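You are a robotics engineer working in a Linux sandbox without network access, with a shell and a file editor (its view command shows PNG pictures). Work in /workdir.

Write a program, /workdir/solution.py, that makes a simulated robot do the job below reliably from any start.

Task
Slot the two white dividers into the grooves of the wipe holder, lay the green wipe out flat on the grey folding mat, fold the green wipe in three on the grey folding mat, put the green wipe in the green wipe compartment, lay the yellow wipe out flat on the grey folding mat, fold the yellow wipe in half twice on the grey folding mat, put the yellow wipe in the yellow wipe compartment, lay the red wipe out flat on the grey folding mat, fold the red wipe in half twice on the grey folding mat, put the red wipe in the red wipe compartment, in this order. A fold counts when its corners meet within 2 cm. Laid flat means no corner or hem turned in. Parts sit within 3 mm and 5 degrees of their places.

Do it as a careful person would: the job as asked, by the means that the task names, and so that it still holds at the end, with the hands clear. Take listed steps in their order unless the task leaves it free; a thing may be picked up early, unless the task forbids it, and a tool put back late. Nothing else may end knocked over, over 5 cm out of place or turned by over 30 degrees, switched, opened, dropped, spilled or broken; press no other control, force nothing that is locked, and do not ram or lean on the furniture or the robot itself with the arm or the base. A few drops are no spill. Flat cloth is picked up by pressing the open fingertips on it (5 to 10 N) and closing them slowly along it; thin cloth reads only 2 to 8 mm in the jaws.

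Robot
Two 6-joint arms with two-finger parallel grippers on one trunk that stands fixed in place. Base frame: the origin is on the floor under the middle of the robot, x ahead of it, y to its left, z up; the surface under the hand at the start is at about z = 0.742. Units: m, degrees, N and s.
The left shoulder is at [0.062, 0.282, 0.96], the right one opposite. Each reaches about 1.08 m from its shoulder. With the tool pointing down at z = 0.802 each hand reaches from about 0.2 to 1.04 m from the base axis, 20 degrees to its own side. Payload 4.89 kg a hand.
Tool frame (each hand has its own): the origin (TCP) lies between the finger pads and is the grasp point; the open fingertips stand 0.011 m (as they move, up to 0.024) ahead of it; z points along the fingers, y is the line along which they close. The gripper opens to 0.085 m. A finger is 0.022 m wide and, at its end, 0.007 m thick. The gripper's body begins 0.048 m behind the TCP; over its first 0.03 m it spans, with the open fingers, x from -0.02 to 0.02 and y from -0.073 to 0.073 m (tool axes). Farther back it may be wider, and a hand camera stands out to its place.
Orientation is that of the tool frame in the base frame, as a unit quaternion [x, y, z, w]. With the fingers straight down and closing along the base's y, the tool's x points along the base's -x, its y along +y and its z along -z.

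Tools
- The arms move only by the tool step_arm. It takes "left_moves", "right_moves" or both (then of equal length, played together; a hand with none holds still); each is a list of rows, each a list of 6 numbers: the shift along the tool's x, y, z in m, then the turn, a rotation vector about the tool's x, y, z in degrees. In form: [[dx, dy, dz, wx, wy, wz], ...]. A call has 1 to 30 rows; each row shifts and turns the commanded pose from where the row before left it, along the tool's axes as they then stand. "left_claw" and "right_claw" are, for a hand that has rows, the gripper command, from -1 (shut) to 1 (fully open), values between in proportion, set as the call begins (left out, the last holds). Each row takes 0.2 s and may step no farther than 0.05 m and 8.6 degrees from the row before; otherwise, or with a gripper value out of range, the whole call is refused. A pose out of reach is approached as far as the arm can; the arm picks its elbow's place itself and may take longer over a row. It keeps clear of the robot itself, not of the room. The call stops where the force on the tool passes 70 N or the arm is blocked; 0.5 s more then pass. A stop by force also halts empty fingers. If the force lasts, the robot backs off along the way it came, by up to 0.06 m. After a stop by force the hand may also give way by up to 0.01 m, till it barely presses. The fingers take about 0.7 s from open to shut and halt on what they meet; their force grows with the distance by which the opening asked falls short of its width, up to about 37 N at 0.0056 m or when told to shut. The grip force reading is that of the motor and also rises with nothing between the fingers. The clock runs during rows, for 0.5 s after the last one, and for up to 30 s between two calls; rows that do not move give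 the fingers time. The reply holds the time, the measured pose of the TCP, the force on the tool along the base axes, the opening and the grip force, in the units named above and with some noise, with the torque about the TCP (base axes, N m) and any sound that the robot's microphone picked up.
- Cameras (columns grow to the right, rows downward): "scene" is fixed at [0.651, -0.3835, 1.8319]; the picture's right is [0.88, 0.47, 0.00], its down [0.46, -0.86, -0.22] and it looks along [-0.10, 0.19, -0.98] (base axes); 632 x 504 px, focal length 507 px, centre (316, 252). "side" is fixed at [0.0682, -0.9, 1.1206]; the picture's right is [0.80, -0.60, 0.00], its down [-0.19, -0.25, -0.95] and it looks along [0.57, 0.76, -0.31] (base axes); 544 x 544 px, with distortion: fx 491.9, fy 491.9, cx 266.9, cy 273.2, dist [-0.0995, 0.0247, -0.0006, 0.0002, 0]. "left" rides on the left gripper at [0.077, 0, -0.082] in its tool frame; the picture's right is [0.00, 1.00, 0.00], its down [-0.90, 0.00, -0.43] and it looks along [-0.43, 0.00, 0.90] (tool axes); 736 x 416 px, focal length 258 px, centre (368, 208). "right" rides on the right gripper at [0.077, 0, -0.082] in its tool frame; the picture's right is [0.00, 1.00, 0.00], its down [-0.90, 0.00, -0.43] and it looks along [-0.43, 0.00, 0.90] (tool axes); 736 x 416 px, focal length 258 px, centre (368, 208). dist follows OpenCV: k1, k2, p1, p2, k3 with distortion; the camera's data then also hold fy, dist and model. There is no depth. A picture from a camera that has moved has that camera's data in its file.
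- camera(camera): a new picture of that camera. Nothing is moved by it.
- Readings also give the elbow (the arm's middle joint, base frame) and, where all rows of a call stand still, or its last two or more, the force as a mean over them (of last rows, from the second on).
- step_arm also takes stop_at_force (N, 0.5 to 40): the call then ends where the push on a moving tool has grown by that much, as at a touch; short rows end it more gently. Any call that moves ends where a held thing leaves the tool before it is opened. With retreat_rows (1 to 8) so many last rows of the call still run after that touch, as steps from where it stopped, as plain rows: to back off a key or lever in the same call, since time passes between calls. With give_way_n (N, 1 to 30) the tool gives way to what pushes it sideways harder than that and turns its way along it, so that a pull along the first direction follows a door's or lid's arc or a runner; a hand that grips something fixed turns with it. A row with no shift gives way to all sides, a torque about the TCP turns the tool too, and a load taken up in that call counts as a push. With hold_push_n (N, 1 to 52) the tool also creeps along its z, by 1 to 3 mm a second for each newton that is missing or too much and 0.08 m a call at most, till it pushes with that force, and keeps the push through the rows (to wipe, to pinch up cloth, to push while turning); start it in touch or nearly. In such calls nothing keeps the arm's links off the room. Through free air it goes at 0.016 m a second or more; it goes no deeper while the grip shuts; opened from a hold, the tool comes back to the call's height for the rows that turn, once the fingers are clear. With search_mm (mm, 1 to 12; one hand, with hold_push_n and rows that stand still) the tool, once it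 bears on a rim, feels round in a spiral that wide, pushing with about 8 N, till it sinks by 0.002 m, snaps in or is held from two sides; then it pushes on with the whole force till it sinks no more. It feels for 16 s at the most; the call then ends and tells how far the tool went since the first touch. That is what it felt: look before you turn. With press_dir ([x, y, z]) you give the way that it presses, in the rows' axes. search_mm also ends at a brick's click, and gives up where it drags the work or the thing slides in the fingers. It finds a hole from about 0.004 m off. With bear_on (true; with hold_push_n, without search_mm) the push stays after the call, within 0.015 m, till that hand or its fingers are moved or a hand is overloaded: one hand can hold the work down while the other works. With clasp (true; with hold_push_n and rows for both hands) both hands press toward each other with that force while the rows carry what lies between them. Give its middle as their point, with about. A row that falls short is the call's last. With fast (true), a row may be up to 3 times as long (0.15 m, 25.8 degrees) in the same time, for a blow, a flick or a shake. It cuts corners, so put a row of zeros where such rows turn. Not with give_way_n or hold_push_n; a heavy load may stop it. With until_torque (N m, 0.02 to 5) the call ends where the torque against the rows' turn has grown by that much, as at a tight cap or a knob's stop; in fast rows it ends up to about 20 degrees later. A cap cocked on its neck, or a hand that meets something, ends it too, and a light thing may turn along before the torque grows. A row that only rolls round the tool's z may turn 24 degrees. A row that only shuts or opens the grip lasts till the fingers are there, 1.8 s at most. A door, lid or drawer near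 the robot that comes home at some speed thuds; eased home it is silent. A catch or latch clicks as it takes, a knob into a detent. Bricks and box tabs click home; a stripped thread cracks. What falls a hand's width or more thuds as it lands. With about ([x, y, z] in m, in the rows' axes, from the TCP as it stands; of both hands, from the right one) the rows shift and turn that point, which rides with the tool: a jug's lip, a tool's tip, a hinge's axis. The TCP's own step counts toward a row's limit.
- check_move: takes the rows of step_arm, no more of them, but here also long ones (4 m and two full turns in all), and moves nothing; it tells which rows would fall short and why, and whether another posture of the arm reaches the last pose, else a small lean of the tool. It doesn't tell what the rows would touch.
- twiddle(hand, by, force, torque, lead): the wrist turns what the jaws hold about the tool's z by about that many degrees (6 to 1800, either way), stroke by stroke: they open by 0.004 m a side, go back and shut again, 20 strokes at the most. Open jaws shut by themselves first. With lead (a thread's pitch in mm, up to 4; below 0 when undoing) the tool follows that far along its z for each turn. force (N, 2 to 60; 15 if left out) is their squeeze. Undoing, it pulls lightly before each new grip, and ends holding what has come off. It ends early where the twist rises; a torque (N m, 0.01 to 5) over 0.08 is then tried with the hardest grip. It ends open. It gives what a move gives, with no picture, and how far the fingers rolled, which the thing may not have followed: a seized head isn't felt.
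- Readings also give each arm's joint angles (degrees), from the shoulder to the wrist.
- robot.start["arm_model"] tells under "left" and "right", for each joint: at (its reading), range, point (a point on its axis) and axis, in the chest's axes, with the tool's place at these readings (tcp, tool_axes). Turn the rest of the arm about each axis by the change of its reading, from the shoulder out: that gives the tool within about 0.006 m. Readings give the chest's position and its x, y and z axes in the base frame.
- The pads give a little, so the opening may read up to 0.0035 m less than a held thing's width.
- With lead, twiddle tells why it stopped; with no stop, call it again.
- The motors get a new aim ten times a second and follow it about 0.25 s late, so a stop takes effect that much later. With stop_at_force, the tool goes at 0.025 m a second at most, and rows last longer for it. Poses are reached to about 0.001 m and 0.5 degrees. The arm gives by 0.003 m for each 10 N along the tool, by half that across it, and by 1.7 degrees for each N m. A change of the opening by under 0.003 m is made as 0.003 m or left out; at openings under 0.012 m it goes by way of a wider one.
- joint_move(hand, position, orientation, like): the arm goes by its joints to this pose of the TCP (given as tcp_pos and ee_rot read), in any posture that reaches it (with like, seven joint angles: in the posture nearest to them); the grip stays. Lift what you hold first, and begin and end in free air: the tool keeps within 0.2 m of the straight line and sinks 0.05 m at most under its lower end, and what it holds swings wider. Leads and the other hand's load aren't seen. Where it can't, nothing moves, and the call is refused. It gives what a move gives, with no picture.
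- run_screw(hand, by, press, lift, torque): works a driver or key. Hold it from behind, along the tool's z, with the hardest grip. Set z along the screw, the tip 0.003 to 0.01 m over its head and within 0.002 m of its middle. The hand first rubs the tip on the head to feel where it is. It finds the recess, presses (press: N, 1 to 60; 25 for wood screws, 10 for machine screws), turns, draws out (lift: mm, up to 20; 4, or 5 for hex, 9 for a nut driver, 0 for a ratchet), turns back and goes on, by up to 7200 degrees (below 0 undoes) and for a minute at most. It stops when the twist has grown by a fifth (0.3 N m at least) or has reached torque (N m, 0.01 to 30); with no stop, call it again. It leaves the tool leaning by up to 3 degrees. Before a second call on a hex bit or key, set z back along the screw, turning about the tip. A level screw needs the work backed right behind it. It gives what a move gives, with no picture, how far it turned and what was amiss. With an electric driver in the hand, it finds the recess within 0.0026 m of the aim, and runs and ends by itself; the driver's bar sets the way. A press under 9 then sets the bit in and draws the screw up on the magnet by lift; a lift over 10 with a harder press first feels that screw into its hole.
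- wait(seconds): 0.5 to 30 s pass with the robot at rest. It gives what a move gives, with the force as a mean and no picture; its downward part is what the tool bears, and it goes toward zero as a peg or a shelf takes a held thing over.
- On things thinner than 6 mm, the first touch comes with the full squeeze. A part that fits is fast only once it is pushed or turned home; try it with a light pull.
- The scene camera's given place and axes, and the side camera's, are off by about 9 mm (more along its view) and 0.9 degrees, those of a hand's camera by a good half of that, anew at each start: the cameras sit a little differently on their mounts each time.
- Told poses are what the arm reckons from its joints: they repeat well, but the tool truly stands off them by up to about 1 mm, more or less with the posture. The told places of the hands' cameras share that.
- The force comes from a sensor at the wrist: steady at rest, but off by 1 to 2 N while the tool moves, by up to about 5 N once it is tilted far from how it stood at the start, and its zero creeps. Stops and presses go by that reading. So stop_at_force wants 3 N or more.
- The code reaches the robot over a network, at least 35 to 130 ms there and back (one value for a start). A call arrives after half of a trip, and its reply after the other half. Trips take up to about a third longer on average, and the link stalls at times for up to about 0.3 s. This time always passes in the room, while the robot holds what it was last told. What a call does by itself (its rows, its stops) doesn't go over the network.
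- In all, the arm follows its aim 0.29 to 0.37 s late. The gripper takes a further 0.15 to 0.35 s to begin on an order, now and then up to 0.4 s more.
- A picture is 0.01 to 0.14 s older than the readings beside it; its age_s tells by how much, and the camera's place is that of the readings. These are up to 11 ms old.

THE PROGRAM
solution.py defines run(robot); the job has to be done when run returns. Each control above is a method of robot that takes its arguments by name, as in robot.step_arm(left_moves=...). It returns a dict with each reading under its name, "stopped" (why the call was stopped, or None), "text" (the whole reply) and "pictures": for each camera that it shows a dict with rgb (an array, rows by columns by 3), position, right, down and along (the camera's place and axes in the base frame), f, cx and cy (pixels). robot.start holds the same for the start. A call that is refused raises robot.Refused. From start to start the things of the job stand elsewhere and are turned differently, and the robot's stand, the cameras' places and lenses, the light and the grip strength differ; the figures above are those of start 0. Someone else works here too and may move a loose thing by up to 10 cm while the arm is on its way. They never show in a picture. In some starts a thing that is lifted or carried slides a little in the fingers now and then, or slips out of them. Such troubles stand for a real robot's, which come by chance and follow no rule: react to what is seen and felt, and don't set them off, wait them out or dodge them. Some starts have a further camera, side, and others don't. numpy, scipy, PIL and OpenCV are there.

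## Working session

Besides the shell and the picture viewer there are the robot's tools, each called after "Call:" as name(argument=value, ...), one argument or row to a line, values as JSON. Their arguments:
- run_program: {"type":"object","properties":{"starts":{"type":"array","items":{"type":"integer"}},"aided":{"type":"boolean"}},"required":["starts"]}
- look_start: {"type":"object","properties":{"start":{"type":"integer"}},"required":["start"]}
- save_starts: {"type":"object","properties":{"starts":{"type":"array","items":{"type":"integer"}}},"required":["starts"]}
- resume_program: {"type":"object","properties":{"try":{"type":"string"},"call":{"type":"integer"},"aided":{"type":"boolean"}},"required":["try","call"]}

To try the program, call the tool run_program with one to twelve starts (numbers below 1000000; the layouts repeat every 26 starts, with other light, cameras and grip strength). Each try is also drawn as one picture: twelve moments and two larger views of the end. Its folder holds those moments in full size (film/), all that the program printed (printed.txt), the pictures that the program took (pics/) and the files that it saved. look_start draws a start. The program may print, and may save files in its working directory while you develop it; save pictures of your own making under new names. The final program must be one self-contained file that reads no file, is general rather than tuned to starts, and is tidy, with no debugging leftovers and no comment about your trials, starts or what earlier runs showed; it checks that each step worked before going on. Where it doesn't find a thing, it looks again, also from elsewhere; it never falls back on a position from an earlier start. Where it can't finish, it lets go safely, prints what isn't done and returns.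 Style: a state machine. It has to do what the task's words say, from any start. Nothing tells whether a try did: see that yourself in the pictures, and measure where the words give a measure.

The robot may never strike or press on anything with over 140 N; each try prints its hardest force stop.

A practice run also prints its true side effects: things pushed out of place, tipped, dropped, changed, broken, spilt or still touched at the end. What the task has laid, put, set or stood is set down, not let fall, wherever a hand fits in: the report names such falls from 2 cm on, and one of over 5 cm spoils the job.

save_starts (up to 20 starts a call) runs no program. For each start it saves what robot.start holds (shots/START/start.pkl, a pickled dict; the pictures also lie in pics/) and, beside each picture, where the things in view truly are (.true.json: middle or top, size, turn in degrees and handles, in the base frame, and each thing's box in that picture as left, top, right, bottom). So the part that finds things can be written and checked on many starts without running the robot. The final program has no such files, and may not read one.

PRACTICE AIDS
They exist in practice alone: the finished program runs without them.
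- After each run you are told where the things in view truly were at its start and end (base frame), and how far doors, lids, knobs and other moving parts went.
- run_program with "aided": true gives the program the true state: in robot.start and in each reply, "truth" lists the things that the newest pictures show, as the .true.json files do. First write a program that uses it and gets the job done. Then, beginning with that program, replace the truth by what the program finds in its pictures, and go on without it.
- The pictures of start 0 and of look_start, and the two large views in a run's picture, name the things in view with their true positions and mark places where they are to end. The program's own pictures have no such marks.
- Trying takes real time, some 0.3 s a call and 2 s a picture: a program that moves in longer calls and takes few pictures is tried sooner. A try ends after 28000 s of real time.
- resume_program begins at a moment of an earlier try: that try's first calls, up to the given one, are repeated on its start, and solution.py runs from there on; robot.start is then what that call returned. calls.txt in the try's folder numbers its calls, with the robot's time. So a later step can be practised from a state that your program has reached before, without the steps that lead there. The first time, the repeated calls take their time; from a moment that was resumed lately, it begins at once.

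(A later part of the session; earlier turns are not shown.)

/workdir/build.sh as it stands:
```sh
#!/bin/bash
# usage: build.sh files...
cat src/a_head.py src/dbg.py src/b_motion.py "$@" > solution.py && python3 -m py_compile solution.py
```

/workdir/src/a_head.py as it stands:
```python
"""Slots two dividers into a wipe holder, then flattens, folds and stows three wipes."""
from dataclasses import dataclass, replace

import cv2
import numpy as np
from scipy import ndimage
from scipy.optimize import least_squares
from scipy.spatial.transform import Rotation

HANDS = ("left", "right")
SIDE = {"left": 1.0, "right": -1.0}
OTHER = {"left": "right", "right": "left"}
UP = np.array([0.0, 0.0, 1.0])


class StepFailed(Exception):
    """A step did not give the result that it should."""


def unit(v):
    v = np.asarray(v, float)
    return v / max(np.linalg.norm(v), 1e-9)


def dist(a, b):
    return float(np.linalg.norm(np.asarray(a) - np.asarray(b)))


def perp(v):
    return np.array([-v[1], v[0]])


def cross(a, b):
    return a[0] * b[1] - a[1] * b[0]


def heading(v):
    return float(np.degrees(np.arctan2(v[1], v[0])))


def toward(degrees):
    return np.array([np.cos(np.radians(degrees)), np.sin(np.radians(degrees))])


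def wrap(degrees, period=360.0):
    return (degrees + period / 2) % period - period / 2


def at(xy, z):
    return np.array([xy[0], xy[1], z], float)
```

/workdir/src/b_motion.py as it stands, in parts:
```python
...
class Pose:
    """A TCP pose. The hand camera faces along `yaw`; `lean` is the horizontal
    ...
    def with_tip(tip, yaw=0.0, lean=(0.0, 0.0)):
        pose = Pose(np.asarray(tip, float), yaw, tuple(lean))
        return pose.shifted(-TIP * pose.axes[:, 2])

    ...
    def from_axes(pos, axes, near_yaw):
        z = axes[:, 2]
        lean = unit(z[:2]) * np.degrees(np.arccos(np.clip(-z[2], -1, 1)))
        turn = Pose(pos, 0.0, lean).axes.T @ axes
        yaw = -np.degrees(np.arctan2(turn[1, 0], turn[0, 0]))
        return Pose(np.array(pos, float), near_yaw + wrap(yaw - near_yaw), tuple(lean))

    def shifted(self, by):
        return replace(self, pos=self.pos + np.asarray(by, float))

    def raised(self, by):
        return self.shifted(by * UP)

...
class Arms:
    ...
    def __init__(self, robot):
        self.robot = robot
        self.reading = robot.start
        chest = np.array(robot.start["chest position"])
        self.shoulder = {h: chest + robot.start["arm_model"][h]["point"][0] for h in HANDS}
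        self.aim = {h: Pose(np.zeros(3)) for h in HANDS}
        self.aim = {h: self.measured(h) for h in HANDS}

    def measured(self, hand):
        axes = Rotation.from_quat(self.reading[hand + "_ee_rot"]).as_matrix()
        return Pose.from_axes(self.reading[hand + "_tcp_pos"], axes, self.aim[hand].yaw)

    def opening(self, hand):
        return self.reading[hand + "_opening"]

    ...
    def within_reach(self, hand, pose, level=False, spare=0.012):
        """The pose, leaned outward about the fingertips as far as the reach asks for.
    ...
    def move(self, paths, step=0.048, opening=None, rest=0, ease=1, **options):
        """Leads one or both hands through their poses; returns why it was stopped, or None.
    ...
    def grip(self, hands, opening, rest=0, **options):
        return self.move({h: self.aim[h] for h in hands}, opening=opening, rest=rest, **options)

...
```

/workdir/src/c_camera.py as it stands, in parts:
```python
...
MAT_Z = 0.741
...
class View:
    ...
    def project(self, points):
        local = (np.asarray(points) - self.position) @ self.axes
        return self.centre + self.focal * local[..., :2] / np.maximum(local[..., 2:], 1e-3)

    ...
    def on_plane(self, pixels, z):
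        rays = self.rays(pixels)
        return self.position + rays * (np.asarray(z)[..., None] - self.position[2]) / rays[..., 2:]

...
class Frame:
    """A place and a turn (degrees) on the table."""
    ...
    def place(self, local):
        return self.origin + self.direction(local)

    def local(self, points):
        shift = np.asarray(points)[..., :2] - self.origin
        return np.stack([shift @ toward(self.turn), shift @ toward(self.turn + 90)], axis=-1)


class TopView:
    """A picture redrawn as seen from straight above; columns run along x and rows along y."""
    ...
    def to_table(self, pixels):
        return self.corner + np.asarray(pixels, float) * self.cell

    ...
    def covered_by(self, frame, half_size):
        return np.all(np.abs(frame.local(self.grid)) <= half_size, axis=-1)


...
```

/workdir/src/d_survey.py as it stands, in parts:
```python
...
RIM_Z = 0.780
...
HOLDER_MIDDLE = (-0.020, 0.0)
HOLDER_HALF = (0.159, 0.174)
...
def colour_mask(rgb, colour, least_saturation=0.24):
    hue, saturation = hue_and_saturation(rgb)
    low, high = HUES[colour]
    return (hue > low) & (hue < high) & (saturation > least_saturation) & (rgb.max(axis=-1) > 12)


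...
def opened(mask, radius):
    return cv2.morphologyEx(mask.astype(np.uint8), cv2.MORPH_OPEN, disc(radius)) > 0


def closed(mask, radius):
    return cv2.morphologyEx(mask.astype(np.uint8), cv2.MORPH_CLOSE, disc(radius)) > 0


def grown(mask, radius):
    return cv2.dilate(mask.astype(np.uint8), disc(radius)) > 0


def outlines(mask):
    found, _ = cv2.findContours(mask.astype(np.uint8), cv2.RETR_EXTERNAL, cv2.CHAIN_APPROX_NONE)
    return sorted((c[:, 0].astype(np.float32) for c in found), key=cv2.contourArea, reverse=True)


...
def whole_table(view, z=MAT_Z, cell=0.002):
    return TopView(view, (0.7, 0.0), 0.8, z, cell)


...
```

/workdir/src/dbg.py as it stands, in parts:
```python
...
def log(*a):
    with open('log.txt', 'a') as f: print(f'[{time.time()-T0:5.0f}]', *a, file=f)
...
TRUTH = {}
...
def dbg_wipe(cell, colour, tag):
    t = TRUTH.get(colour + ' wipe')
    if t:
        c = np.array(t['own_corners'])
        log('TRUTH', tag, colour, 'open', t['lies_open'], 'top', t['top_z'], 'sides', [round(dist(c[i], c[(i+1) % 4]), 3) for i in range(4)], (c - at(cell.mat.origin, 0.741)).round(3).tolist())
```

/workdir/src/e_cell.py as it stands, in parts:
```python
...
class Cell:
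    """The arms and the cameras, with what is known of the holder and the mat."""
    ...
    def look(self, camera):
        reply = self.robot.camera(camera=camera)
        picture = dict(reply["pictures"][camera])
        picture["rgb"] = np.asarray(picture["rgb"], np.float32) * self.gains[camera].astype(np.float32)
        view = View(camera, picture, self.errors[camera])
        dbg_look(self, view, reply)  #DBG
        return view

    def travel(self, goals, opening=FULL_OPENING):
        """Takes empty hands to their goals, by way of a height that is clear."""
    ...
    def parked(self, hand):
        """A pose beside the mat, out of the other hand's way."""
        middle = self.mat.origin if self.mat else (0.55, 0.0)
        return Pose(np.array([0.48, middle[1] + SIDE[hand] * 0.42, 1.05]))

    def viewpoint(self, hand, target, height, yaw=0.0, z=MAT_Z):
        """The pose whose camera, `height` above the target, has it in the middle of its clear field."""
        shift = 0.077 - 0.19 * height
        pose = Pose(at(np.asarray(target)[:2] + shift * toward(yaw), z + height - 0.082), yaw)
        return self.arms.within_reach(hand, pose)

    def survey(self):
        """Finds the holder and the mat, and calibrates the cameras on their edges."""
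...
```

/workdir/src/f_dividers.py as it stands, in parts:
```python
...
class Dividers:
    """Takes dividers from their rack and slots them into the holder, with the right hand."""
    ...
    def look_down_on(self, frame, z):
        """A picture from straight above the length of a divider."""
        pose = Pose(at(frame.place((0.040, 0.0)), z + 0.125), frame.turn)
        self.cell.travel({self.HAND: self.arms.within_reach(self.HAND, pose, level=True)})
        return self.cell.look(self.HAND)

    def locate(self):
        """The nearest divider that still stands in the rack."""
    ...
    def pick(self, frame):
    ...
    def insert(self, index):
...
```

```bash
cd /workdir; python3 - <<'E'
s=open('src/b_motion.py').read()
s=s.replace('''        self.aim = {h: Pose(np.zeros(3)) for h in HANDS}
''','')
s=s.replace('''        return Pose.from_axes(self.reading[hand + "_tcp_pos"], axes, self.aim[hand].yaw)''','''        joints = self.reading[hand + "_joint angles"]
        return Pose.from_axes(self.reading[hand + "_tcp_pos"], axes, SIDE[hand] * (joints[-1] - joints[0]))''')
open('src/b_motion.py','w').write(s)
s=open('src/f_dividers.py').read()
s=s.replace("frame.place((0.040, 0.0)), z + 0.125","frame.place((0.022, 0.0)), z + 0.125")
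open('src/f_dividers.py','w').write(s)
E
cat > src/g_shape.py <<'E'

# ---------------------------------------------------------------- the outline of a wipe

WIPE_SIDE = 0.25


@dataclass
class Corner:
    """A point of an outline where two straight stretches meet."""
    point: np.ndarray
    edges: tuple            # unit vectors along the two stretches, away from the point
    lengths: tuple          # how far each of them stays straight
    angle: float
    blunt: float            # how far the outline stays behind the point


def line_through(points):
    middle = points.mean(axis=0)
    along = np.linalg.svd(points - middle, full_matrices=False)[2][0]
    return middle, along * np.sign(along @ (points[-1] - points[0]))


def meeting(first, second):
    (p, u), (q, v) = first, second
    return p + u * cross(q - p, v) / cross(u, v)


class Shape:
    """The outline of a wipe on the table, anticlockwise, with a point every millimetre."""

    def __init__(self, outline):
        outline = ndimage.gaussian_filter1d(np.asarray(outline, float), 1.5, axis=0, mode="wrap")
        if cv2.contourArea(outline.astype(np.float32), oriented=True) < 0:
            outline = outline[::-1]
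        loop = np.vstack([outline, outline[:1]])
        run = np.r_[0.0, np.cumsum(np.linalg.norm(np.diff(loop, axis=0), axis=1))]
        steps = np.arange(0.0, run[-1], 0.001)
        self.points = np.c_[np.interp(steps, run, loop[:, 0]), np.interp(steps, run, loop[:, 1])]
        self._millimetres = (1000 * self.points).astype(np.float32)
        moments = cv2.moments(self._millimetres)
        self.area = moments["m00"] * 1e-6
        self.middle = np.array([moments["m10"], moments["m01"]]) / moments["m00"] / 1000

    def depth(self, point):
        """How far the point is inside the outline; below zero it is outside."""
        return cv2.pointPolygonTest(self._millimetres, tuple(1000.0 * np.asarray(point[:2])), True) / 1000

    def stretch(self, index, first, last):
        """The points from `first` to `last` millimetres on from a point; negative counts backward."""
        way = 1 if last >= first else -1
        return self.points[(index + np.arange(first, last + way, way)) % len(self.points)]

    def inward(self, index, span=12):
        ends = self.stretch(index, -span, span)
        return perp(unit(ends[-1] - ends[0]))

    def corners(self):
        before = self.points - np.roll(self.points, 20, axis=0)
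        after = np.roll(self.points, -20, axis=0) - self.points
        bend = np.degrees(np.arctan2(cross(before.T, after.T), (before * after).sum(axis=1)))
        peaks = np.flatnonzero((bend > 35) & (bend == ndimage.maximum_filter1d(bend, 41, mode="wrap")))
        corners = []
        for index in peaks:
            lines = [line_through(self.stretch(index, 10 * way, 50 * way)) for way in (1, -1)]
            angle = np.degrees(np.arccos(np.clip(lines[0][1] @ lines[1][1], -1, 1)))
            if 25 < angle < 140:
                point = meeting(*lines)
                reaches = [self._straight(index, way, point) for way in (1, -1)]
                corners.append(Corner(point, tuple(line[1] for line in lines), tuple(reaches), angle, -self.depth(point)))
        return corners

    def _straight(self, index, way, start):
        length = 0.0
        for last in range(30, 300, 5):
            points = self.stretch(index, 8 * way, last * way)
            sway = cross(unit(points[-1] - start), (points - start).T)
            if np.abs(sway).max() > 0.004 + 0.02 * last / 1000:
                break
            length = dist(points[-1], start)
        return length


def wipe_shape(view, colour, holder, near=None, half=0.36):
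    """The outline of a wipe outside the holder, and whether all of it is in view; or (None, False)."""
    top = whole_table(view) if near is None else TopView(view, near, half)
    tray = Frame(holder.place(HOLDER_MIDDLE), holder.turn)
    rim = view.on_plane(view.project(top.grid), RIM_Z)
    hidden = top.covered_by(tray, HOLDER_HALF) | np.all(np.abs(tray.local(rim)) < HOLDER_HALF, axis=-1)
    smooth = cv2.GaussianBlur(top.rgb, (0, 0), 0.001 / top.cell)
    mask = colour_mask(smooth, colour, {"green": 0.2, "yellow": 0.36, "red": 0.3}[colour]) & top.seen & ~hidden
    found = outlines(opened(closed(opened(mask, 0.0021 / top.cell), 0.004 / top.cell), 0.0021 / top.cell))
    if not found or cv2.contourArea(found[0]) * top.cell ** 2 < 0.003:
        return None, False
    border = grown(~np.pad(top.seen, 1), 3)[1:-1, 1:-1]
    cut = border[found[0][:, 1].astype(int), found[0][:, 0].astype(int)].mean()
    return Shape(top.to_table(found[0])), cut < 0.01

E
cat > src/h_cloth.py <<'E'

# ---------------------------------------------------------------- handling cloth

PINCH_OPENING = 0.028
PINCH_PUSH = 7.0
HELD = 0.0008               # the jaws read more than this with cloth between them


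class Cloth:
    """What the hands do with a wipe: pinch it, hang it, draw it over the mat and let go."""

    def __init__(self, cell):
        self.cell, self.arms = cell, cell.arms

    def holds(self, hands):
        return all(self.arms.opening(h) > HELD for h in hands)

    def pinch(self, poses, opening=PINCH_OPENING):
        """Presses the open fingertips on the cloth and closes them along it."""
        arms = self.arms
        self.cell.travel({h: p.raised(0.05) for h, p in poses.items()}, opening=opening)
        arms.move({h: p.raised(0.006) for h, p in poses.items()}, step=0.025)
        arms.grip(poses, None, rest=1, hold_push_n=PINCH_PUSH)
        arms.grip(poses, 0.0, rest=1, hold_push_n=PINCH_PUSH)

    def carry(self, tips, yaws=None, leans=None, **options):
        """Leads the fingertips of the holding hands through points."""
        arms = self.arms
        paths = {h: [arms.within_reach(h, Pose.with_tip(tip, yaws[h] if yaws else arms.aim[h].yaw, leans[h] if leans else (0, 0)))
                     for tip in points] for h, points in tips.items()}
        return arms.move(paths, **{"ease": 4, **options})

    def release(self, hands, away):
        arms = self.arms
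        arms.grip(hands, PINCH_OPENING)
        arms.move({h: [arms.aim[h].shifted(at(0.012 * away, 0.012)), arms.aim[h].shifted(at(0.02 * away, 0.09))] for h in hands})

    def draw_out(self, hand):
        """Hangs the wipe from one hand and draws it over the table's edge, aslant across the mat."""
        mat, arms = self.cell.mat, self.arms
        start, end = mat.place((-0.21, -0.13)), mat.place((0.11, 0.15))
        here = arms.aim[hand].tip
        self.carry({hand: [at(here, MAT_Z + 0.30), at((here[:2] + start) / 2, MAT_Z + 0.38), at(start, MAT_Z + 0.38)]})
        if not self.holds([hand]):
            raise StepFailed("the wipe is not in the fingers")
        self.cell.look('scene'); dbg_wipe(self.cell, self.colour, 'hang')  #DBG
        self.carry({hand: [at(start, MAT_Z + 0.30), at(end, MAT_Z + 0.008)]}, step=0.04)
        self.release([hand], unit(end - start))

    def spread(self):
        """Hangs the wipe taut between both hands and draws it over the table's edge onto the mat."""
        mat, arms = self.cell.mat, self.arms
        here = {h: arms.aim[h].tip for h in HANDS}
        width = dist(here["left"][:2], here["right"][:2])
        yaws = {h: mat.turn - 90 * SIDE[h] for h in HANDS}

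        def leans():
            return {h: -SIDE[h] * toward(mat.turn + 90) * np.interp(width, (0.08, 0.24), (35, 5)) for h in HANDS}

        def tips(*places):
            return {h: [at(mat.place((x, SIDE[h] * width / 2)), MAT_Z + z) for x, z in places] for h in HANDS}

        self.carry({h: [at(here[h], MAT_Z + 0.10)] for h in HANDS}, None, {h: arms.aim[h].lean for h in HANDS}, ease=1)
        if not self.holds(HANDS):
            raise StepFailed("the wipe is not in the fingers")
        self.carry(tips((-0.12, 0.30), (-0.215, 0.30)), yaws, leans())
        self.cell.look('scene'); dbg_wipe(self.cell, self.colour, 'hang')  #DBG
        width = 0.36
        self.carry(tips((-0.215, 0.30)), yaws, {h: arms.aim[h].lean for h in HANDS}, ease=1, step=0.01, stop_at_force=3)
        width = dist(arms.aim["left"].tip, arms.aim["right"].tip) - 0.006
        log('width', width)  #DBG
        self.cell.look('scene'); dbg_wipe(self.cell, self.colour, 'taut')  #DBG
        self.carry(tips((-0.215, 0.20), (-0.08, 0.12), (0.115, 0.006)), yaws, leans(), step=0.035)
        self.release(HANDS, toward(mat.turn))

E
cat > dev/e5.py <<'E'

def observe(cell, colour, tag, hand='left'):
    cell.travel({hand: cell.viewpoint(hand, cell.mat.origin, 0.47), OTHER[hand]: cell.parked(OTHER[hand])})
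    v = cell.look(hand); dbg_wipe(cell, colour, tag)
    return wipe_shape(v, colour, cell.holder, cell.mat.origin)[0]

def pair_poses(cell, a, b):
    """a, b: tip points"""
    if a[1] < b[1]: a, b = b, a
    line = heading(a - b); width = dist(a, b)
    lean = np.interp(width, (0.08, 0.24), (35, 5))
    return {h: cell.arms.within_reach(h, Pose.with_tip(at(p, MAT_Z), line - 90 - 90 * SIDE[h], -SIDE[h] * toward(line) * lean), level=True) for h, p in (('left', a), ('right', b))}

def run(robot):
    cell = Cell(robot); arms = cell.arms
    cell.survey()
    k = int(round(robot.start['left_tcp_pos'][0]*1e4))
    colour = ['green', 'yellow', 'red'][k % 3]
    d = Dividers(cell)
    try:
        for k in (0, 1):
            f = d.locate(); log('located', f, TRUTH.get('white divider'))
            d.pick(f); d.insert(k)
    except StepFailed as e: log('FAILED', e)
    cloth = Cloth(cell); cloth.colour = colour
    cell.travel({h: cell.parked(h) for h in HANDS})
    c = np.array(TRUTH[colour + ' wipe']['centre'][:2])
    hand = 'left' if colour != 'green' or c[1] > 0.03 else 'right'
    cell.travel({hand: cell.viewpoint(hand, c, 0.33, heading(c - arms.shoulder[hand][:2]))})
    sh, whole = wipe_shape(cell.look(hand), colour, cell.holder, c, 0.25)
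    out = unit(c - arms.shoulder[hand][:2])
    score = np.linalg.norm(sh.points - sh.middle, axis=1) - 0.5 * (sh.points - sh.middle) @ out
    p = sh.points[np.argmax(score)]; p = p + 0.02 * unit(sh.middle - p)
    cloth.pinch({hand: arms.within_reach(hand, Pose.with_tip(at(p, MAT_Z), heading(out)), level=True)}, 0.04)
    cloth.draw_out(hand)
    for it in range(3):
        sh = observe(cell, colour, f'lay{it}')
        cs = [c for c in sh.corners() if 72 < c.angle < 108 and c.blunt < 0.012]
        log('area', sh.area, [(c.point - cell.mat.origin, round(c.angle), np.round(c.lengths, 3), round(c.blunt, 3)) for c in sh.corners()])
        best = None
        for a in cs:
            for b in cs:
                u = unit(b.point - a.point)
                if abs(dist(a.point, b.point) - WIPE_SIDE) < 0.03 and a.edges[0] @ u > 0.94 and b.edges[1] @ -u > 0.94:
                    s = abs(u[1])
                    if best is None or s > best[0]: best = (s, a.point + 0.016 * u + 0.011 * perp(u), b.point - 0.016 * u + 0.011 * perp(u))
        if best: a, b = best[1:]; log('corners')
        else:
            D = np.linalg.norm(sh.points[::3, None] - sh.points[None, ::3], axis=2); i, j = 3 * np.array(np.unravel_index(D.argmax(), D.shape))
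            if sh.points[i, 1] < sh.points[j, 1]: i, j = j, i
            a = sh.points[i] + 0.018 * unit(sh.middle - sh.points[i])
            way = max((1, -1), key=lambda w: abs(cross(unit(sh.points[j] - a), sh.stretch(j, 0, 50 * w)[-1] - a)))
            j = (j + 50 * way) % len(sh.points)
            b = sh.points[j] + 0.011 * sh.inward(j); log('far pair')
        log('pinch', a - cell.mat.origin, b - cell.mat.origin)
        cloth.pinch(pair_poses(cell, a, b))
        try: cloth.spread()
        except StepFailed as e:
            log('FAILED', e); arms.move({h: arms.aim[h].raised(-0.085) for h in HANDS}); cloth.release(HANDS, np.zeros(2))
    observe(cell, colour, 'end')
E
cat >> src/dbg.py <<'E'
def guarded(f):
    def g(robot):
        try: f(robot)
        except Exception:
            import traceback; log(traceback.format_exc()); print('EXC', traceback.format_exc()[-200:])
    return g
E
echo 'run = guarded(run)' > dev/guard.py
./build.sh src/[c-h]_*.py dev/e5.py dev/guard.py; python3 - <<'E'
import pickle
for i in range(26):
    s=pickle.load(open(f'/workdir/shots/{i}/start.pkl','rb')); print(i,'gyr'[int(round(s['left_tcp_pos'][0]*1e4))%3],end='; ')
E
```

```text
0 r; 1 g; 2 y; 3 y; 4 y; 5 y; 6 g; 7 y; 8 y; 9 g; 10 y; 11 g; 12 r; 13 r; 14 r; 15 y; 16 r; 17 r; 18 r; 19 y; 20 y; 21 g; 22 r; 23 r; 24 y; 25 g; 
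```

```bash
cd /workdir && ls && wc -l src/* dev/* && cat src/a_head.py src/dbg.py src/b_motion.py
```

```text
__pycache__
build.sh
dev
pics
runs
shots
solution.py
src
start0
tmp
   51 src/a_head.py
  170 src/b_motion.py
  111 src/c_camera.py
  160 src/d_survey.py
   40 src/dbg.py
  104 src/e_cell.py
  122 src/f_dividers.py
   97 src/g_shape.py
   75 src/h_cloth.py
   61 dev/base0.py
   24 dev/e1.py
   30 dev/e2.py
   32 dev/e3.py
    9 dev/e4.py
   60 dev/e5.py
    1 dev/guard.py
   11 dev/load.py
   16 dev/mont.py
   32 dev/x_common.py
 1206 total
"""Slots two dividers into a wipe holder, then flattens, folds and stows three wipes."""
from dataclasses import dataclass, replace

import cv2
import numpy as np
from scipy import ndimage
from scipy.optimize import least_squares
from scipy.spatial.transform import Rotation

HANDS = ("left", "right")
SIDE = {"left": 1.0, "right": -1.0}
OTHER = {"left": "right", "right": "left"}
UP = np.array([0.0, 0.0, 1.0])


class StepFailed(Exception):
    """A step did not give the result that it should."""


def unit(v):
    v = np.asarray(v, float)
    return v / max(np.linalg.norm(v), 1e-9)


def dist(a, b):
    return float(np.linalg.norm(np.asarray(a) - np.asarray(b)))


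def perp(v):
    return np.array([-v[1], v[0]])


def cross(a, b):
    return a[0] * b[1] - a[1] * b[0]


def heading(v):
    return float(np.degrees(np.arctan2(v[1], v[0])))


def toward(degrees):
    return np.array([np.cos(np.radians(degrees)), np.sin(np.radians(degrees))])


def wrap(degrees, period=360.0):
    return (degrees + period / 2) % period - period / 2


def at(xy, z):
    return np.array([xy[0], xy[1], z], float)


import time, pickle, os, sys, json  #DBG
np.set_printoptions(precision=4, suppress=True, linewidth=200)
T0 = time.time()
def log(*a):
    with open('log.txt', 'a') as f: print(f'[{time.time()-T0:5.0f}]', *a, file=f)
NCALL = [0]
def dbg_move(arms, part, t_real, t_sim, options):
    L = arms.reading
    s = ' '.join(f"{h[0]} {L[h+'_tcp_pos']} e{1000*dist(L[h+'_tcp_pos'],part[h][-1].pos):.0f} F{L[h+'_force']} o{L[h+'_opening']}" for h in part)
    extra = [l for l in L['text'].split('\n') if not (l.startswith(('t:', 'left_', 'right_', 'chest', 'truth')) or 'joints allow' in l)]
    log(f"  t={L['t']:.1f} ({L['t']-t_sim:.1f}s, real {time.time()-t_real:.1f})", s, options or '', (L['stopped'] or '')[:110], [e[:200] for e in extra if not L['stopped'] or e[:30] not in L['stopped']] or '')
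def truth_of(reply, name):
    return [t for t in (reply.get('truth') or []) if t['name'] == name]
def save_img(name, rgb):
    cv2.imwrite(name + '.jpg', np.ascontiguousarray(rgb[..., ::-1]), [cv2.IMWRITE_JPEG_QUALITY, 92])
def save_pkl(name, obj):
    pickle.dump(obj, open(name + '.pkl', 'wb'))
TRUTH = {}
NLOOK = [0]
def dbg_look(cell, view, reply):
    NLOOK[0] += 1
    TRUTH.pop('white divider', None)
    for t in reply.get('truth') or []:
        if t['name'] == 'white divider': TRUTH.setdefault(t['name'], []).append(t)
        else: TRUTH[t['name']] = t
    pic = dict(view.picture); pic['rgb'] = np.asarray(reply['pictures'][view.name]['rgb'])
    save_pkl(f'look{NLOOK[0]:03d}_{view.name}', {'pic': pic, 'name': view.name, 'error': cell.errors[view.name], 'gains': cell.gains[view.name], 'truth': dict(TRUTH), 'mat': cell.mat and (cell.mat.origin, cell.mat.turn), 'holder': cell.holder and (cell.holder.origin, cell.holder.turn), 't': cell.arms.reading['t']})
    log('look', NLOOK[0], view.name)
def dbg_wipe(cell, colour, tag):
    t = TRUTH.get(colour + ' wipe')
    if t:
        c = np.array(t['own_corners'])
        log('TRUTH', tag, colour, 'open', t['lies_open'], 'top', t['top_z'], 'sides', [round(dist(c[i], c[(i+1) % 4]), 3) for i in range(4)], (c - at(cell.mat.origin, 0.741)).round(3).tolist())
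def guarded(f):
    def g(robot):
        try: f(robot)
        except Exception:
            import traceback; log(traceback.format_exc()); print('EXC', traceback.format_exc()[-200:])
    return g

# ---------------------------------------------------------------- arms

FULL_OPENING = 0.085
TIP = 0.024                 # fingertips ahead of the TCP with the jaws nearly shut
TOOL_LENGTH = 0.242         # wrist centre to TCP
WRIST_LINK = 0.100
WRIST_OFFSET = 0.134        # wrist centre beside the plane of the arm
ARM_SPAN = 0.812            # upper arm and forearm, almost stretched


@dataclass(frozen=True)
class Pose:
    """A TCP pose. The hand camera faces along `yaw`; `lean` is the horizontal
    direction in which the fingers point, its length their angle from the vertical."""
    pos: np.ndarray
    yaw: float = 0.0
    lean: tuple = (0.0, 0.0)

    @property
    def axes(self):
        tilt = Rotation.from_rotvec([self.lean[1], -self.lean[0], 0.0], degrees=True)
        turn = Rotation.from_euler("z", self.yaw, degrees=True)
        return (tilt * turn).as_matrix() @ np.diag([-1.0, 1.0, -1.0])

    @property
    def tip(self):
        return self.pos + TIP * self.axes[:, 2]

    @staticmethod
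    def with_tip(tip, yaw=0.0, lean=(0.0, 0.0)):
        pose = Pose(np.asarray(tip, float), yaw, tuple(lean))
        return pose.shifted(-TIP * pose.axes[:, 2])

    @staticmethod
    def from_axes(pos, axes, near_yaw):
        z = axes[:, 2]
        lean = unit(z[:2]) * np.degrees(np.arccos(np.clip(-z[2], -1, 1)))
        turn = Pose(pos, 0.0, lean).axes.T @ axes
        yaw = -np.degrees(np.arctan2(turn[1, 0], turn[0, 0]))
        return Pose(np.array(pos, float), near_yaw + wrap(yaw - near_yaw), tuple(lean))

    def shifted(self, by):
        return replace(self, pos=self.pos + np.asarray(by, float))

    def raised(self, by):
        return self.shifted(by * UP)

    def at_height(self, z):
        return replace(self, pos=at(self.pos, z))

    def blend(self, other, t):
        lean = (1 - t) * np.asarray(self.lean) + t * np.asarray(other.lean)
        return Pose((1 - t) * self.pos + t * other.pos, (1 - t) * self.yaw + t * other.yaw, tuple(lean))

    def angle_to(self, other):
        return float(np.hypot(self.yaw - other.yaw, dist(self.lean, other.lean)))


def eased(poses, rows):
    if rows == 1:
        return poses
    table = np.array([[*p.pos, p.yaw, *p.lean] for p in poses])
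    table = np.pad(table, ((rows - 1, rows - 1), (0, 0)), mode="edge")
    means = np.lib.stride_tricks.sliding_window_view(table, rows, axis=0).mean(axis=-1)
    return [Pose(m[:3], m[3], tuple(m[4:])) for m in means]


def claw_for(opening):
    return float(np.clip(2 * opening / FULL_OPENING - 1, -1, 1))


class Arms:
    """Turns paths of poses into step_arm calls and keeps track of the commanded poses."""

    def __init__(self, robot):
        self.robot = robot
        self.reading = robot.start
        chest = np.array(robot.start["chest position"])
        self.shoulder = {h: chest + robot.start["arm_model"][h]["point"][0] for h in HANDS}
        self.aim = {h: self.measured(h) for h in HANDS}

    def measured(self, hand):
        axes = Rotation.from_quat(self.reading[hand + "_ee_rot"]).as_matrix()
        joints = self.reading[hand + "_joint angles"]
        return Pose.from_axes(self.reading[hand + "_tcp_pos"], axes, SIDE[hand] * (joints[-1] - joints[0]))

    def opening(self, hand):
        return self.reading[hand + "_opening"]

    def force(self, hand):
        return np.array(self.reading.get(hand + "_mean force", self.reading[hand + "_force"]))

    def links(self, hand, pose):
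        """The wrist centre, the end of the forearm and the heading of the arm's plane."""
        z = pose.axes[:, 2]
        centre = pose.pos - TOOL_LENGTH * z
        out = (centre - self.shoulder[hand])[:2]
        offset = np.degrees(np.arcsin(min(1.0, WRIST_OFFSET / np.linalg.norm(out))))
        azimuth = heading(out) + SIDE[hand] * offset
        normal = at(perp(toward(azimuth)), 0.0)
        forearm_end = centre - WRIST_LINK * unit(np.cross(z, normal)) + SIDE[hand] * WRIST_OFFSET * normal
        return centre, forearm_end, azimuth

    def spare_reach(self, hand, pose):
        """How far the pose is inside the arm's reach (m); below zero it is out of reach."""
        _, forearm_end, azimuth = self.links(hand, pose)
        span = dist(forearm_end, self.shoulder[hand])
        return min(ARM_SPAN - span, span - 0.17, (165.0 - abs(pose.yaw - azimuth)) / 100)

    def within_reach(self, hand, pose, level=False, spare=0.012):
        """The pose, leaned outward about the fingertips as far as the reach asks for.
        With `level` it leans only about the closing line, so both fingertips stay equally high."""
        out = unit((pose.pos - self.shoulder[hand])[:2])
        if level:
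            out = toward(pose.yaw) * np.sign(out @ toward(pose.yaw))
        tries = [Pose.with_tip(pose.tip, pose.yaw, np.asarray(pose.lean) + angle * out) for angle in range(0, 46, 3)]
        fitting = [p for p in tries if self.spare_reach(hand, p) >= spare]
        return fitting[0] if fitting else max(tries, key=lambda p: self.spare_reach(hand, p))

    def move(self, paths, step=0.048, opening=None, rest=0, ease=1, **options):
        """Leads one or both hands through their poses; returns why it was stopped, or None.
        `ease` spreads each change of speed over so many rows, which keeps a hanging cloth from swinging."""
        paths = {h: [p] if isinstance(p, Pose) else list(p) for h, p in paths.items()}
        turn_step = 24.0 if options.get("fast") else 8.3
        poses = {h: [self.aim[h]] for h in paths}
        for goals in zip(*paths.values()):
            legs = [(h, poses[h][-1], goal) for h, goal in zip(paths, goals)]
            count = max(max(dist(a.pos, b.pos) / step, a.angle_to(b) / turn_step) for _, a, b in legs)
            count = max(1, int(np.ceil(count)))
            for h, a, b in legs:
                poses[h] += [a.blend(b, k / count) for k in range(1, count + 1)]
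        for h in paths:
            poses[h] = eased(poses[h], ease) + [poses[h][-1]] * rest
        total = len(next(iter(poses.values()))) - 1
        for first in range(0, total, 30):
            part = {h: poses[h][first:first + 31] for h in paths}
            call = {h + "_moves": [self._row(a, b) for a, b in zip(p, p[1:])] for h, p in part.items()}
            if opening is not None:
                call.update({h + "_claw": claw_for(opening) for h in paths})
            t_real, t_sim = time.time(), self.reading["t"]  #DBG
            self.reading = self.robot.step_arm(**call, **options)
            dbg_move(self, part, t_real, t_sim, options)  #DBG
            for h in paths:
                self._track(h, part[h][-1], pressing=bool(options.keys() & {"hold_push_n", "stop_at_force"}))
            if self.reading["stopped"]:
                return self.reading["stopped"]
        return None

    def grip(self, hands, opening, rest=0, **options):
        return self.move({h: self.aim[h] for h in hands}, opening=opening, rest=rest, **options)

    def wait(self, seconds):
        self.reading = self.robot.wait(seconds=seconds)

    def _track(self, hand, wanted, pressing):
        """Where the arm did not get to its aim, the robot goes on from where the tool stands."""
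        actual = self.measured(hand)
        if pressing:
            along = actual.axes[:, 2]
            actual = actual.shifted(0.0003 * max(0.0, -self.force(hand) @ along) * along)
        arrived = dist(actual.pos, wanted.pos) < 0.0012 and actual.angle_to(wanted) < 0.7
        self.aim[hand] = wanted if arrived else actual

    @staticmethod
    def _row(a, b):
        shift = a.axes.T @ (b.pos - a.pos)
        turn = Rotation.from_matrix(a.axes.T @ b.axes).as_rotvec(degrees=True)
        return [round(float(v), 6) for v in (*shift, *turn)]
```

```bash
cd /workdir && cat src/c_camera.py src/d_survey.py
```

```text
# ---------------------------------------------------------------- cameras

MAT_Z = 0.741
CELL = 0.001                # metres per pixel of a top view
FINGER_SHADE = np.array([(0, 416), (0, 400), (175, 325), (250, 247), (292, 247), (292, 300), (262, 380),
                         (474, 380), (444, 300), (444, 247), (492, 247), (565, 325), (736, 400), (736, 416)])


class View:
    """A picture with its camera. `error` holds the camera's shift and turn on its mount,
    in its own axes, and the share by which its focal length is off."""

    def __init__(self, name, picture, error):
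        self.name, self.picture, self.rgb = name, picture, np.asarray(picture["rgb"])
        told = np.column_stack([picture[k] for k in ("right", "down", "along")])
        self.axes = told @ Rotation.from_rotvec(error[3:6]).as_matrix()
        self.position = np.asarray(picture["position"]) + told @ error[:3]
        self.centre = np.array([picture["cx"], picture["cy"]]) - 0.5
        self.focal = picture["f"] * (1 + error[6])

    def with_error(self, error):
        return View(self.name, self.picture, error)

    def project(self, points):
        local = (np.asarray(points) - self.position) @ self.axes
        return self.centre + self.focal * local[..., :2] / np.maximum(local[..., 2:], 1e-3)

    def rays(self, pixels):
        flat = (np.asarray(pixels, float) - self.centre) / self.focal
        return np.concatenate([flat, np.ones_like(flat[..., :1])], axis=-1) @ self.axes.T

    def on_plane(self, pixels, z):
        rays = self.rays(pixels)
        return self.position + rays * (np.asarray(z)[..., None] - self.position[2]) / rays[..., 2:]

    def clear(self):
        """1 where the picture shows the room, 0 where the hand's own open fingers are."""
        mask = np.ones(self.rgb.shape[:2], np.float32)
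        if self.name in HANDS:
            cv2.fillPoly(mask, [FINGER_SHADE.astype(np.int32)], 0.0)
        return mask

    def sample(self, image, points):
        pixels = self.project(points).astype(np.float32)
        return cv2.remap(np.asarray(image, np.float32), pixels[..., 0], pixels[..., 1], cv2.INTER_LINEAR)


@dataclass(frozen=True)
class Frame:
    """A place and a turn (degrees) on the table."""
    origin: np.ndarray
    turn: float = 0.0

    def direction(self, local):
        local = np.asarray(local, float)
        return local[..., :1] * toward(self.turn) + local[..., 1:2] * toward(self.turn + 90)

    def place(self, local):
        return self.origin + self.direction(local)

    def local(self, points):
        shift = np.asarray(points)[..., :2] - self.origin
        return np.stack([shift @ toward(self.turn), shift @ toward(self.turn + 90)], axis=-1)


class TopView:
    """A picture redrawn as seen from straight above; columns run along x and rows along y."""

    def __init__(self, view, middle, half, z=MAT_Z, cell=CELL):
        self.view, self.cell = view, cell
        self.corner = np.asarray(middle, float)[:2] - half
        steps = np.arange(int(2 * half / cell)) * cell
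        x, y = np.meshgrid(self.corner[0] + steps, self.corner[1] + steps)
        self.grid = np.dstack([x, y, np.full_like(x, z)])
        self.rgb = view.sample(view.rgb, self.grid)
        self.seen = view.sample(view.clear(), self.grid) > 0.99

    def to_table(self, pixels):
        return self.corner + np.asarray(pixels, float) * self.cell

    def to_pixels(self, points):
        return (np.asarray(points)[..., :2] - self.corner) / self.cell

    def covered_by(self, frame, half_size):
        return np.all(np.abs(frame.local(self.grid)) <= half_size, axis=-1)


def lifted(points, z):
    points = np.asarray(points, float)
    return np.concatenate([points, np.full_like(points[..., :1], z)], axis=-1)


def rectangle(middle, half_size):
    return np.asarray(middle) + np.array([(-1, -1), (1, -1), (1, 1), (-1, 1)]) * np.asarray(half_size)


def find_edges(view, image, points, outward, z, reach, contrast):
    """Looks along `outward` from each point for a rise of the image; gives the pixels and which were found."""
    steps = np.linspace(-reach, reach, 2 * int(reach / 0.0004) + 1)
    lines = lifted(points[:, None] + outward[:, None] * steps[:, None], z)
    profile = view.sample(image, lines)
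    slope = ndimage.gaussian_filter1d(profile, 2.5, axis=1, order=1, mode="nearest")
    best = np.clip(slope.argmax(axis=1), 1, len(steps) - 2)
    rows = np.arange(len(points))
    before, peak, after = (slope[rows, best + k] for k in (-1, 0, 1))
    offset = steps[best] + (steps[1] - steps[0]) * 0.5 * (after - before) / np.maximum(2 * peak - before - after, 1e-6)
    rise = profile[rows, np.minimum(best + 6, len(steps) - 1)] - profile[rows, np.maximum(best - 6, 0)]
    found = (view.sample(view.clear(), lines).min(axis=1) > 0.99) & (rise > contrast) & (np.abs(offset) < reach)
    return view.project(lifted(points + outward * offset[:, None], z)), found


# ---------------------------------------------------------------- the holder and the mat

# The holder's frame has its origin where the line of the grooves crosses the middle wall.
FLOOR_Z = 0.7445
RIM_Z = 0.780
LABELS = {"red": (-0.091, -0.086), "yellow": (-0.091, 0.086), "green": (0.071, 0.0)}
LABEL_HALF = (0.030, 0.055)
HOLDER_MIDDLE = (-0.020, 0.0)
HOLDER_HALF = (0.159, 0.174)
MAT_HALF = (0.170, 0.185)
MAT_TINT = (0.975, 0.995, 1.03)
HUES = {"red": (-25.0, 17.0), "yellow": (38.0, 70.0), "green": (80.0, 175.0), "wood": (19.0, 38.0)}
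CAMERA_DOUBT = {"scene": [0.007] * 3 + [0.012] * 3 + [0.01], "hand": [0.003] * 3 + [0.006] * 3 + [0.008]}


def hue_and_saturation(rgb):
    hsv = cv2.cvtColor(np.asarray(rgb, np.float32), cv2.COLOR_RGB2HSV)
    return wrap(hsv[..., 0]), hsv[..., 1]


def colour_mask(rgb, colour, least_saturation=0.24):
    hue, saturation = hue_and_saturation(rgb)
    low, high = HUES[colour]
    return (hue > low) & (hue < high) & (saturation > least_saturation) & (rgb.max(axis=-1) > 12)


def disc(radius):
    return cv2.getStructuringElement(cv2.MORPH_ELLIPSE, (2 * int(radius) + 1,) * 2)


def opened(mask, radius):
    return cv2.morphologyEx(mask.astype(np.uint8), cv2.MORPH_OPEN, disc(radius)) > 0


def closed(mask, radius):
    return cv2.morphologyEx(mask.astype(np.uint8), cv2.MORPH_CLOSE, disc(radius)) > 0


def grown(mask, radius):
    return cv2.dilate(mask.astype(np.uint8), disc(radius)) > 0


def outlines(mask):
    found, _ = cv2.findContours(mask.astype(np.uint8), cv2.RETR_EXTERNAL, cv2.CHAIN_APPROX_NONE)
    return sorted((c[:, 0].astype(np.float32) for c in found), key=cv2.contourArea, reverse=True)


def filled(outline, shape):
    return cv2.fillPoly(np.zeros(shape, np.uint8), [np.round(outline).astype(np.int32)], 1) > 0


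def whole_table(view, z=MAT_Z, cell=0.002):
    return TopView(view, (0.7, 0.0), 0.8, z, cell)


def find_holder(view):
    """The holder, from at least two of its coloured labels on their white sheets; or None."""
    top = whole_table(view, FLOOR_Z)
    _, saturation = hue_and_saturation(top.rgb)
    pale = (saturation < 0.25) & (top.rgb.min(axis=2) > 1.15 * np.median(top.rgb.mean(axis=2)[top.seen]))
    seen = {}
    for colour in LABELS:
        for outline in outlines(closed(opened(colour_mask(top.rgb, colour, 0.3), 1), 2))[:8]:
            middle, size, _ = cv2.minAreaRect(outline)
            label = filled(outline, pale.shape)
            fits = np.allclose(sorted(size), 2 * np.array(LABEL_HALF) / top.cell, rtol=0.2)
            if fits and pale[grown(label, 4) & ~grown(label, 2)].mean() > 0.5:
                seen[colour] = top.to_table(middle)
    if len(seen) < 2:
        return None
    model, found = np.array([LABELS[c] for c in seen]), np.array(list(seen.values()))
    a, b = model - model.mean(axis=0), found - found.mean(axis=0)
    turn = np.degrees(np.arctan2(cross(a.T, b.T).sum(), (a * b).sum()))
    holder = Frame(found.mean(axis=0) - Frame(np.zeros(2), turn).direction(model.mean(axis=0)), turn)
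    return holder if np.abs(holder.place(model) - found).max() < 0.012 else None


def find_mat(view):
    """The mat, as a dark grey rectangle with wood round it; or None."""
    top = whole_table(view, cell=0.005)
    _, saturation = hue_and_saturation(top.rgb)
    wood = colour_mask(top.rgb, "wood", 0.3) & top.seen
    if not wood.any():
        return None
    grey = (saturation < 0.25) & (top.rgb.max(axis=2) < 0.85 * np.median(top.rgb.max(axis=2)[wood])) & top.seen
    offsets = np.dstack(np.meshgrid(*[np.arange(-56, 57) * top.cell] * 2))
    best, mat = 1.25, None
    for turn in np.arange(-90.0, 90.0, 3.0):
        beyond = (np.abs(Frame(np.zeros(2), turn).local(offsets)) - MAT_HALF).max(axis=-1)
        inside, ring = (beyond < 0) & (beyond > -0.04), (beyond > 0) & (beyond < 0.012)
        score = (cv2.filter2D(grey.astype(np.float32), -1, inside / inside.sum())
                 + cv2.filter2D(wood.astype(np.float32), -1, ring / ring.sum()))
        _, peak, _, place = cv2.minMaxLoc(score)
        if peak > best:
            best, mat = peak, Frame(top.to_table(place), turn)
    return mat


class Marks:
    """Points along the edges of rectangles that lie at one height in a thing's own frame."""

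    def __init__(self, middles, half_size, z, spacing, shade, contrast):
        points, outward = [], []
        for middle in middles:
            corners = rectangle(middle, half_size)
            for a, b in zip(corners, np.roll(corners, -1, axis=0)):
                shares = np.linspace(0.08, 0.92, max(3, int(dist(a, b) / spacing)))
                points += [a + t * (b - a) for t in shares]
                outward += [-perp(unit(b - a))] * len(shares)
        self.points, self.outward = np.array(points), np.array(outward)
        self.z, self.shade, self.contrast = z, shade, contrast

    def misfit(self, view, frame, pixels, found):
        local = frame.local(view.on_plane(pixels[found], self.z))
        return ((local - self.points[found]) * self.outward[found]).sum(axis=1)

    def trace(self, view, frame, reaches=(0.014, 0.007, 0.004)):
        """Draws the frame onto the edges in the picture: the frame, the edge pixels, which were found."""
        image = self.shade(view.rgb.astype(np.float32))
        for reach in reaches:
            pixels, found = find_edges(view, image, frame.place(self.points), frame.direction(self.outward),
                                       self.z, reach, self.contrast)
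            start = np.array([*frame.origin, frame.turn])

            def residuals(x):
                stay = (x - start) / [0.02, 0.02, 5.0]
                return np.r_[self.misfit(view, Frame(x[:2], x[2]), pixels, found) / (reach / 5), stay]

            x = least_squares(residuals, start, loss="cauchy", x_scale=[1e-3, 1e-3, 0.3]).x
            frame = Frame(x[:2], x[2])
        return frame, pixels, found


HOLDER_MARKS = Marks(LABELS.values(), LABEL_HALF, FLOOR_Z, 0.008, lambda rgb: rgb.min(axis=2), 25)
MAT_MARKS = Marks([(0.0, 0.0)], MAT_HALF, MAT_Z, 0.015, lambda rgb: rgb[..., 0] - rgb[..., 2], 15)


def adjust(sightings, holder, mat):
    """Fits the holder, the mat and the cameras' errors to all edges seen.
    A sighting is (view, marks, pixels, found). Also gives the typical misfit."""
    cameras = sorted({view.name for view, *_ in sightings})
    doubt = np.concatenate([CAMERA_DOUBT["hand" if c in HANDS else "scene"] for c in cameras])

    def unpack(x):
        errors = {c: x[6 + 7 * k:13 + 7 * k] for k, c in enumerate(cameras)}
        return {HOLDER_MARKS: Frame(x[:2], x[2]), MAT_MARKS: Frame(x[3:5], x[5])}, errors

    def misfits(x):
        frames, errors = unpack(x)
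        return np.concatenate([marks.misfit(view.with_error(errors[view.name]), frames[marks], pixels, found)
                               for view, marks, pixels, found in sightings])

    x = np.r_[holder.origin, holder.turn, mat.origin, mat.turn, np.zeros(len(doubt))]
    scale = np.r_[[1e-3, 1e-3, 0.3] * 2, doubt]
    for noise in (0.004, 0.0007):
        x = least_squares(lambda x: np.r_[misfits(x) / noise, x[6:] / doubt], x, loss="soft_l1", x_scale=scale).x
    frames, errors = unpack(x)
    return frames[HOLDER_MARKS], frames[MAT_MARKS], errors, float(np.median(np.abs(misfits(x))))
```

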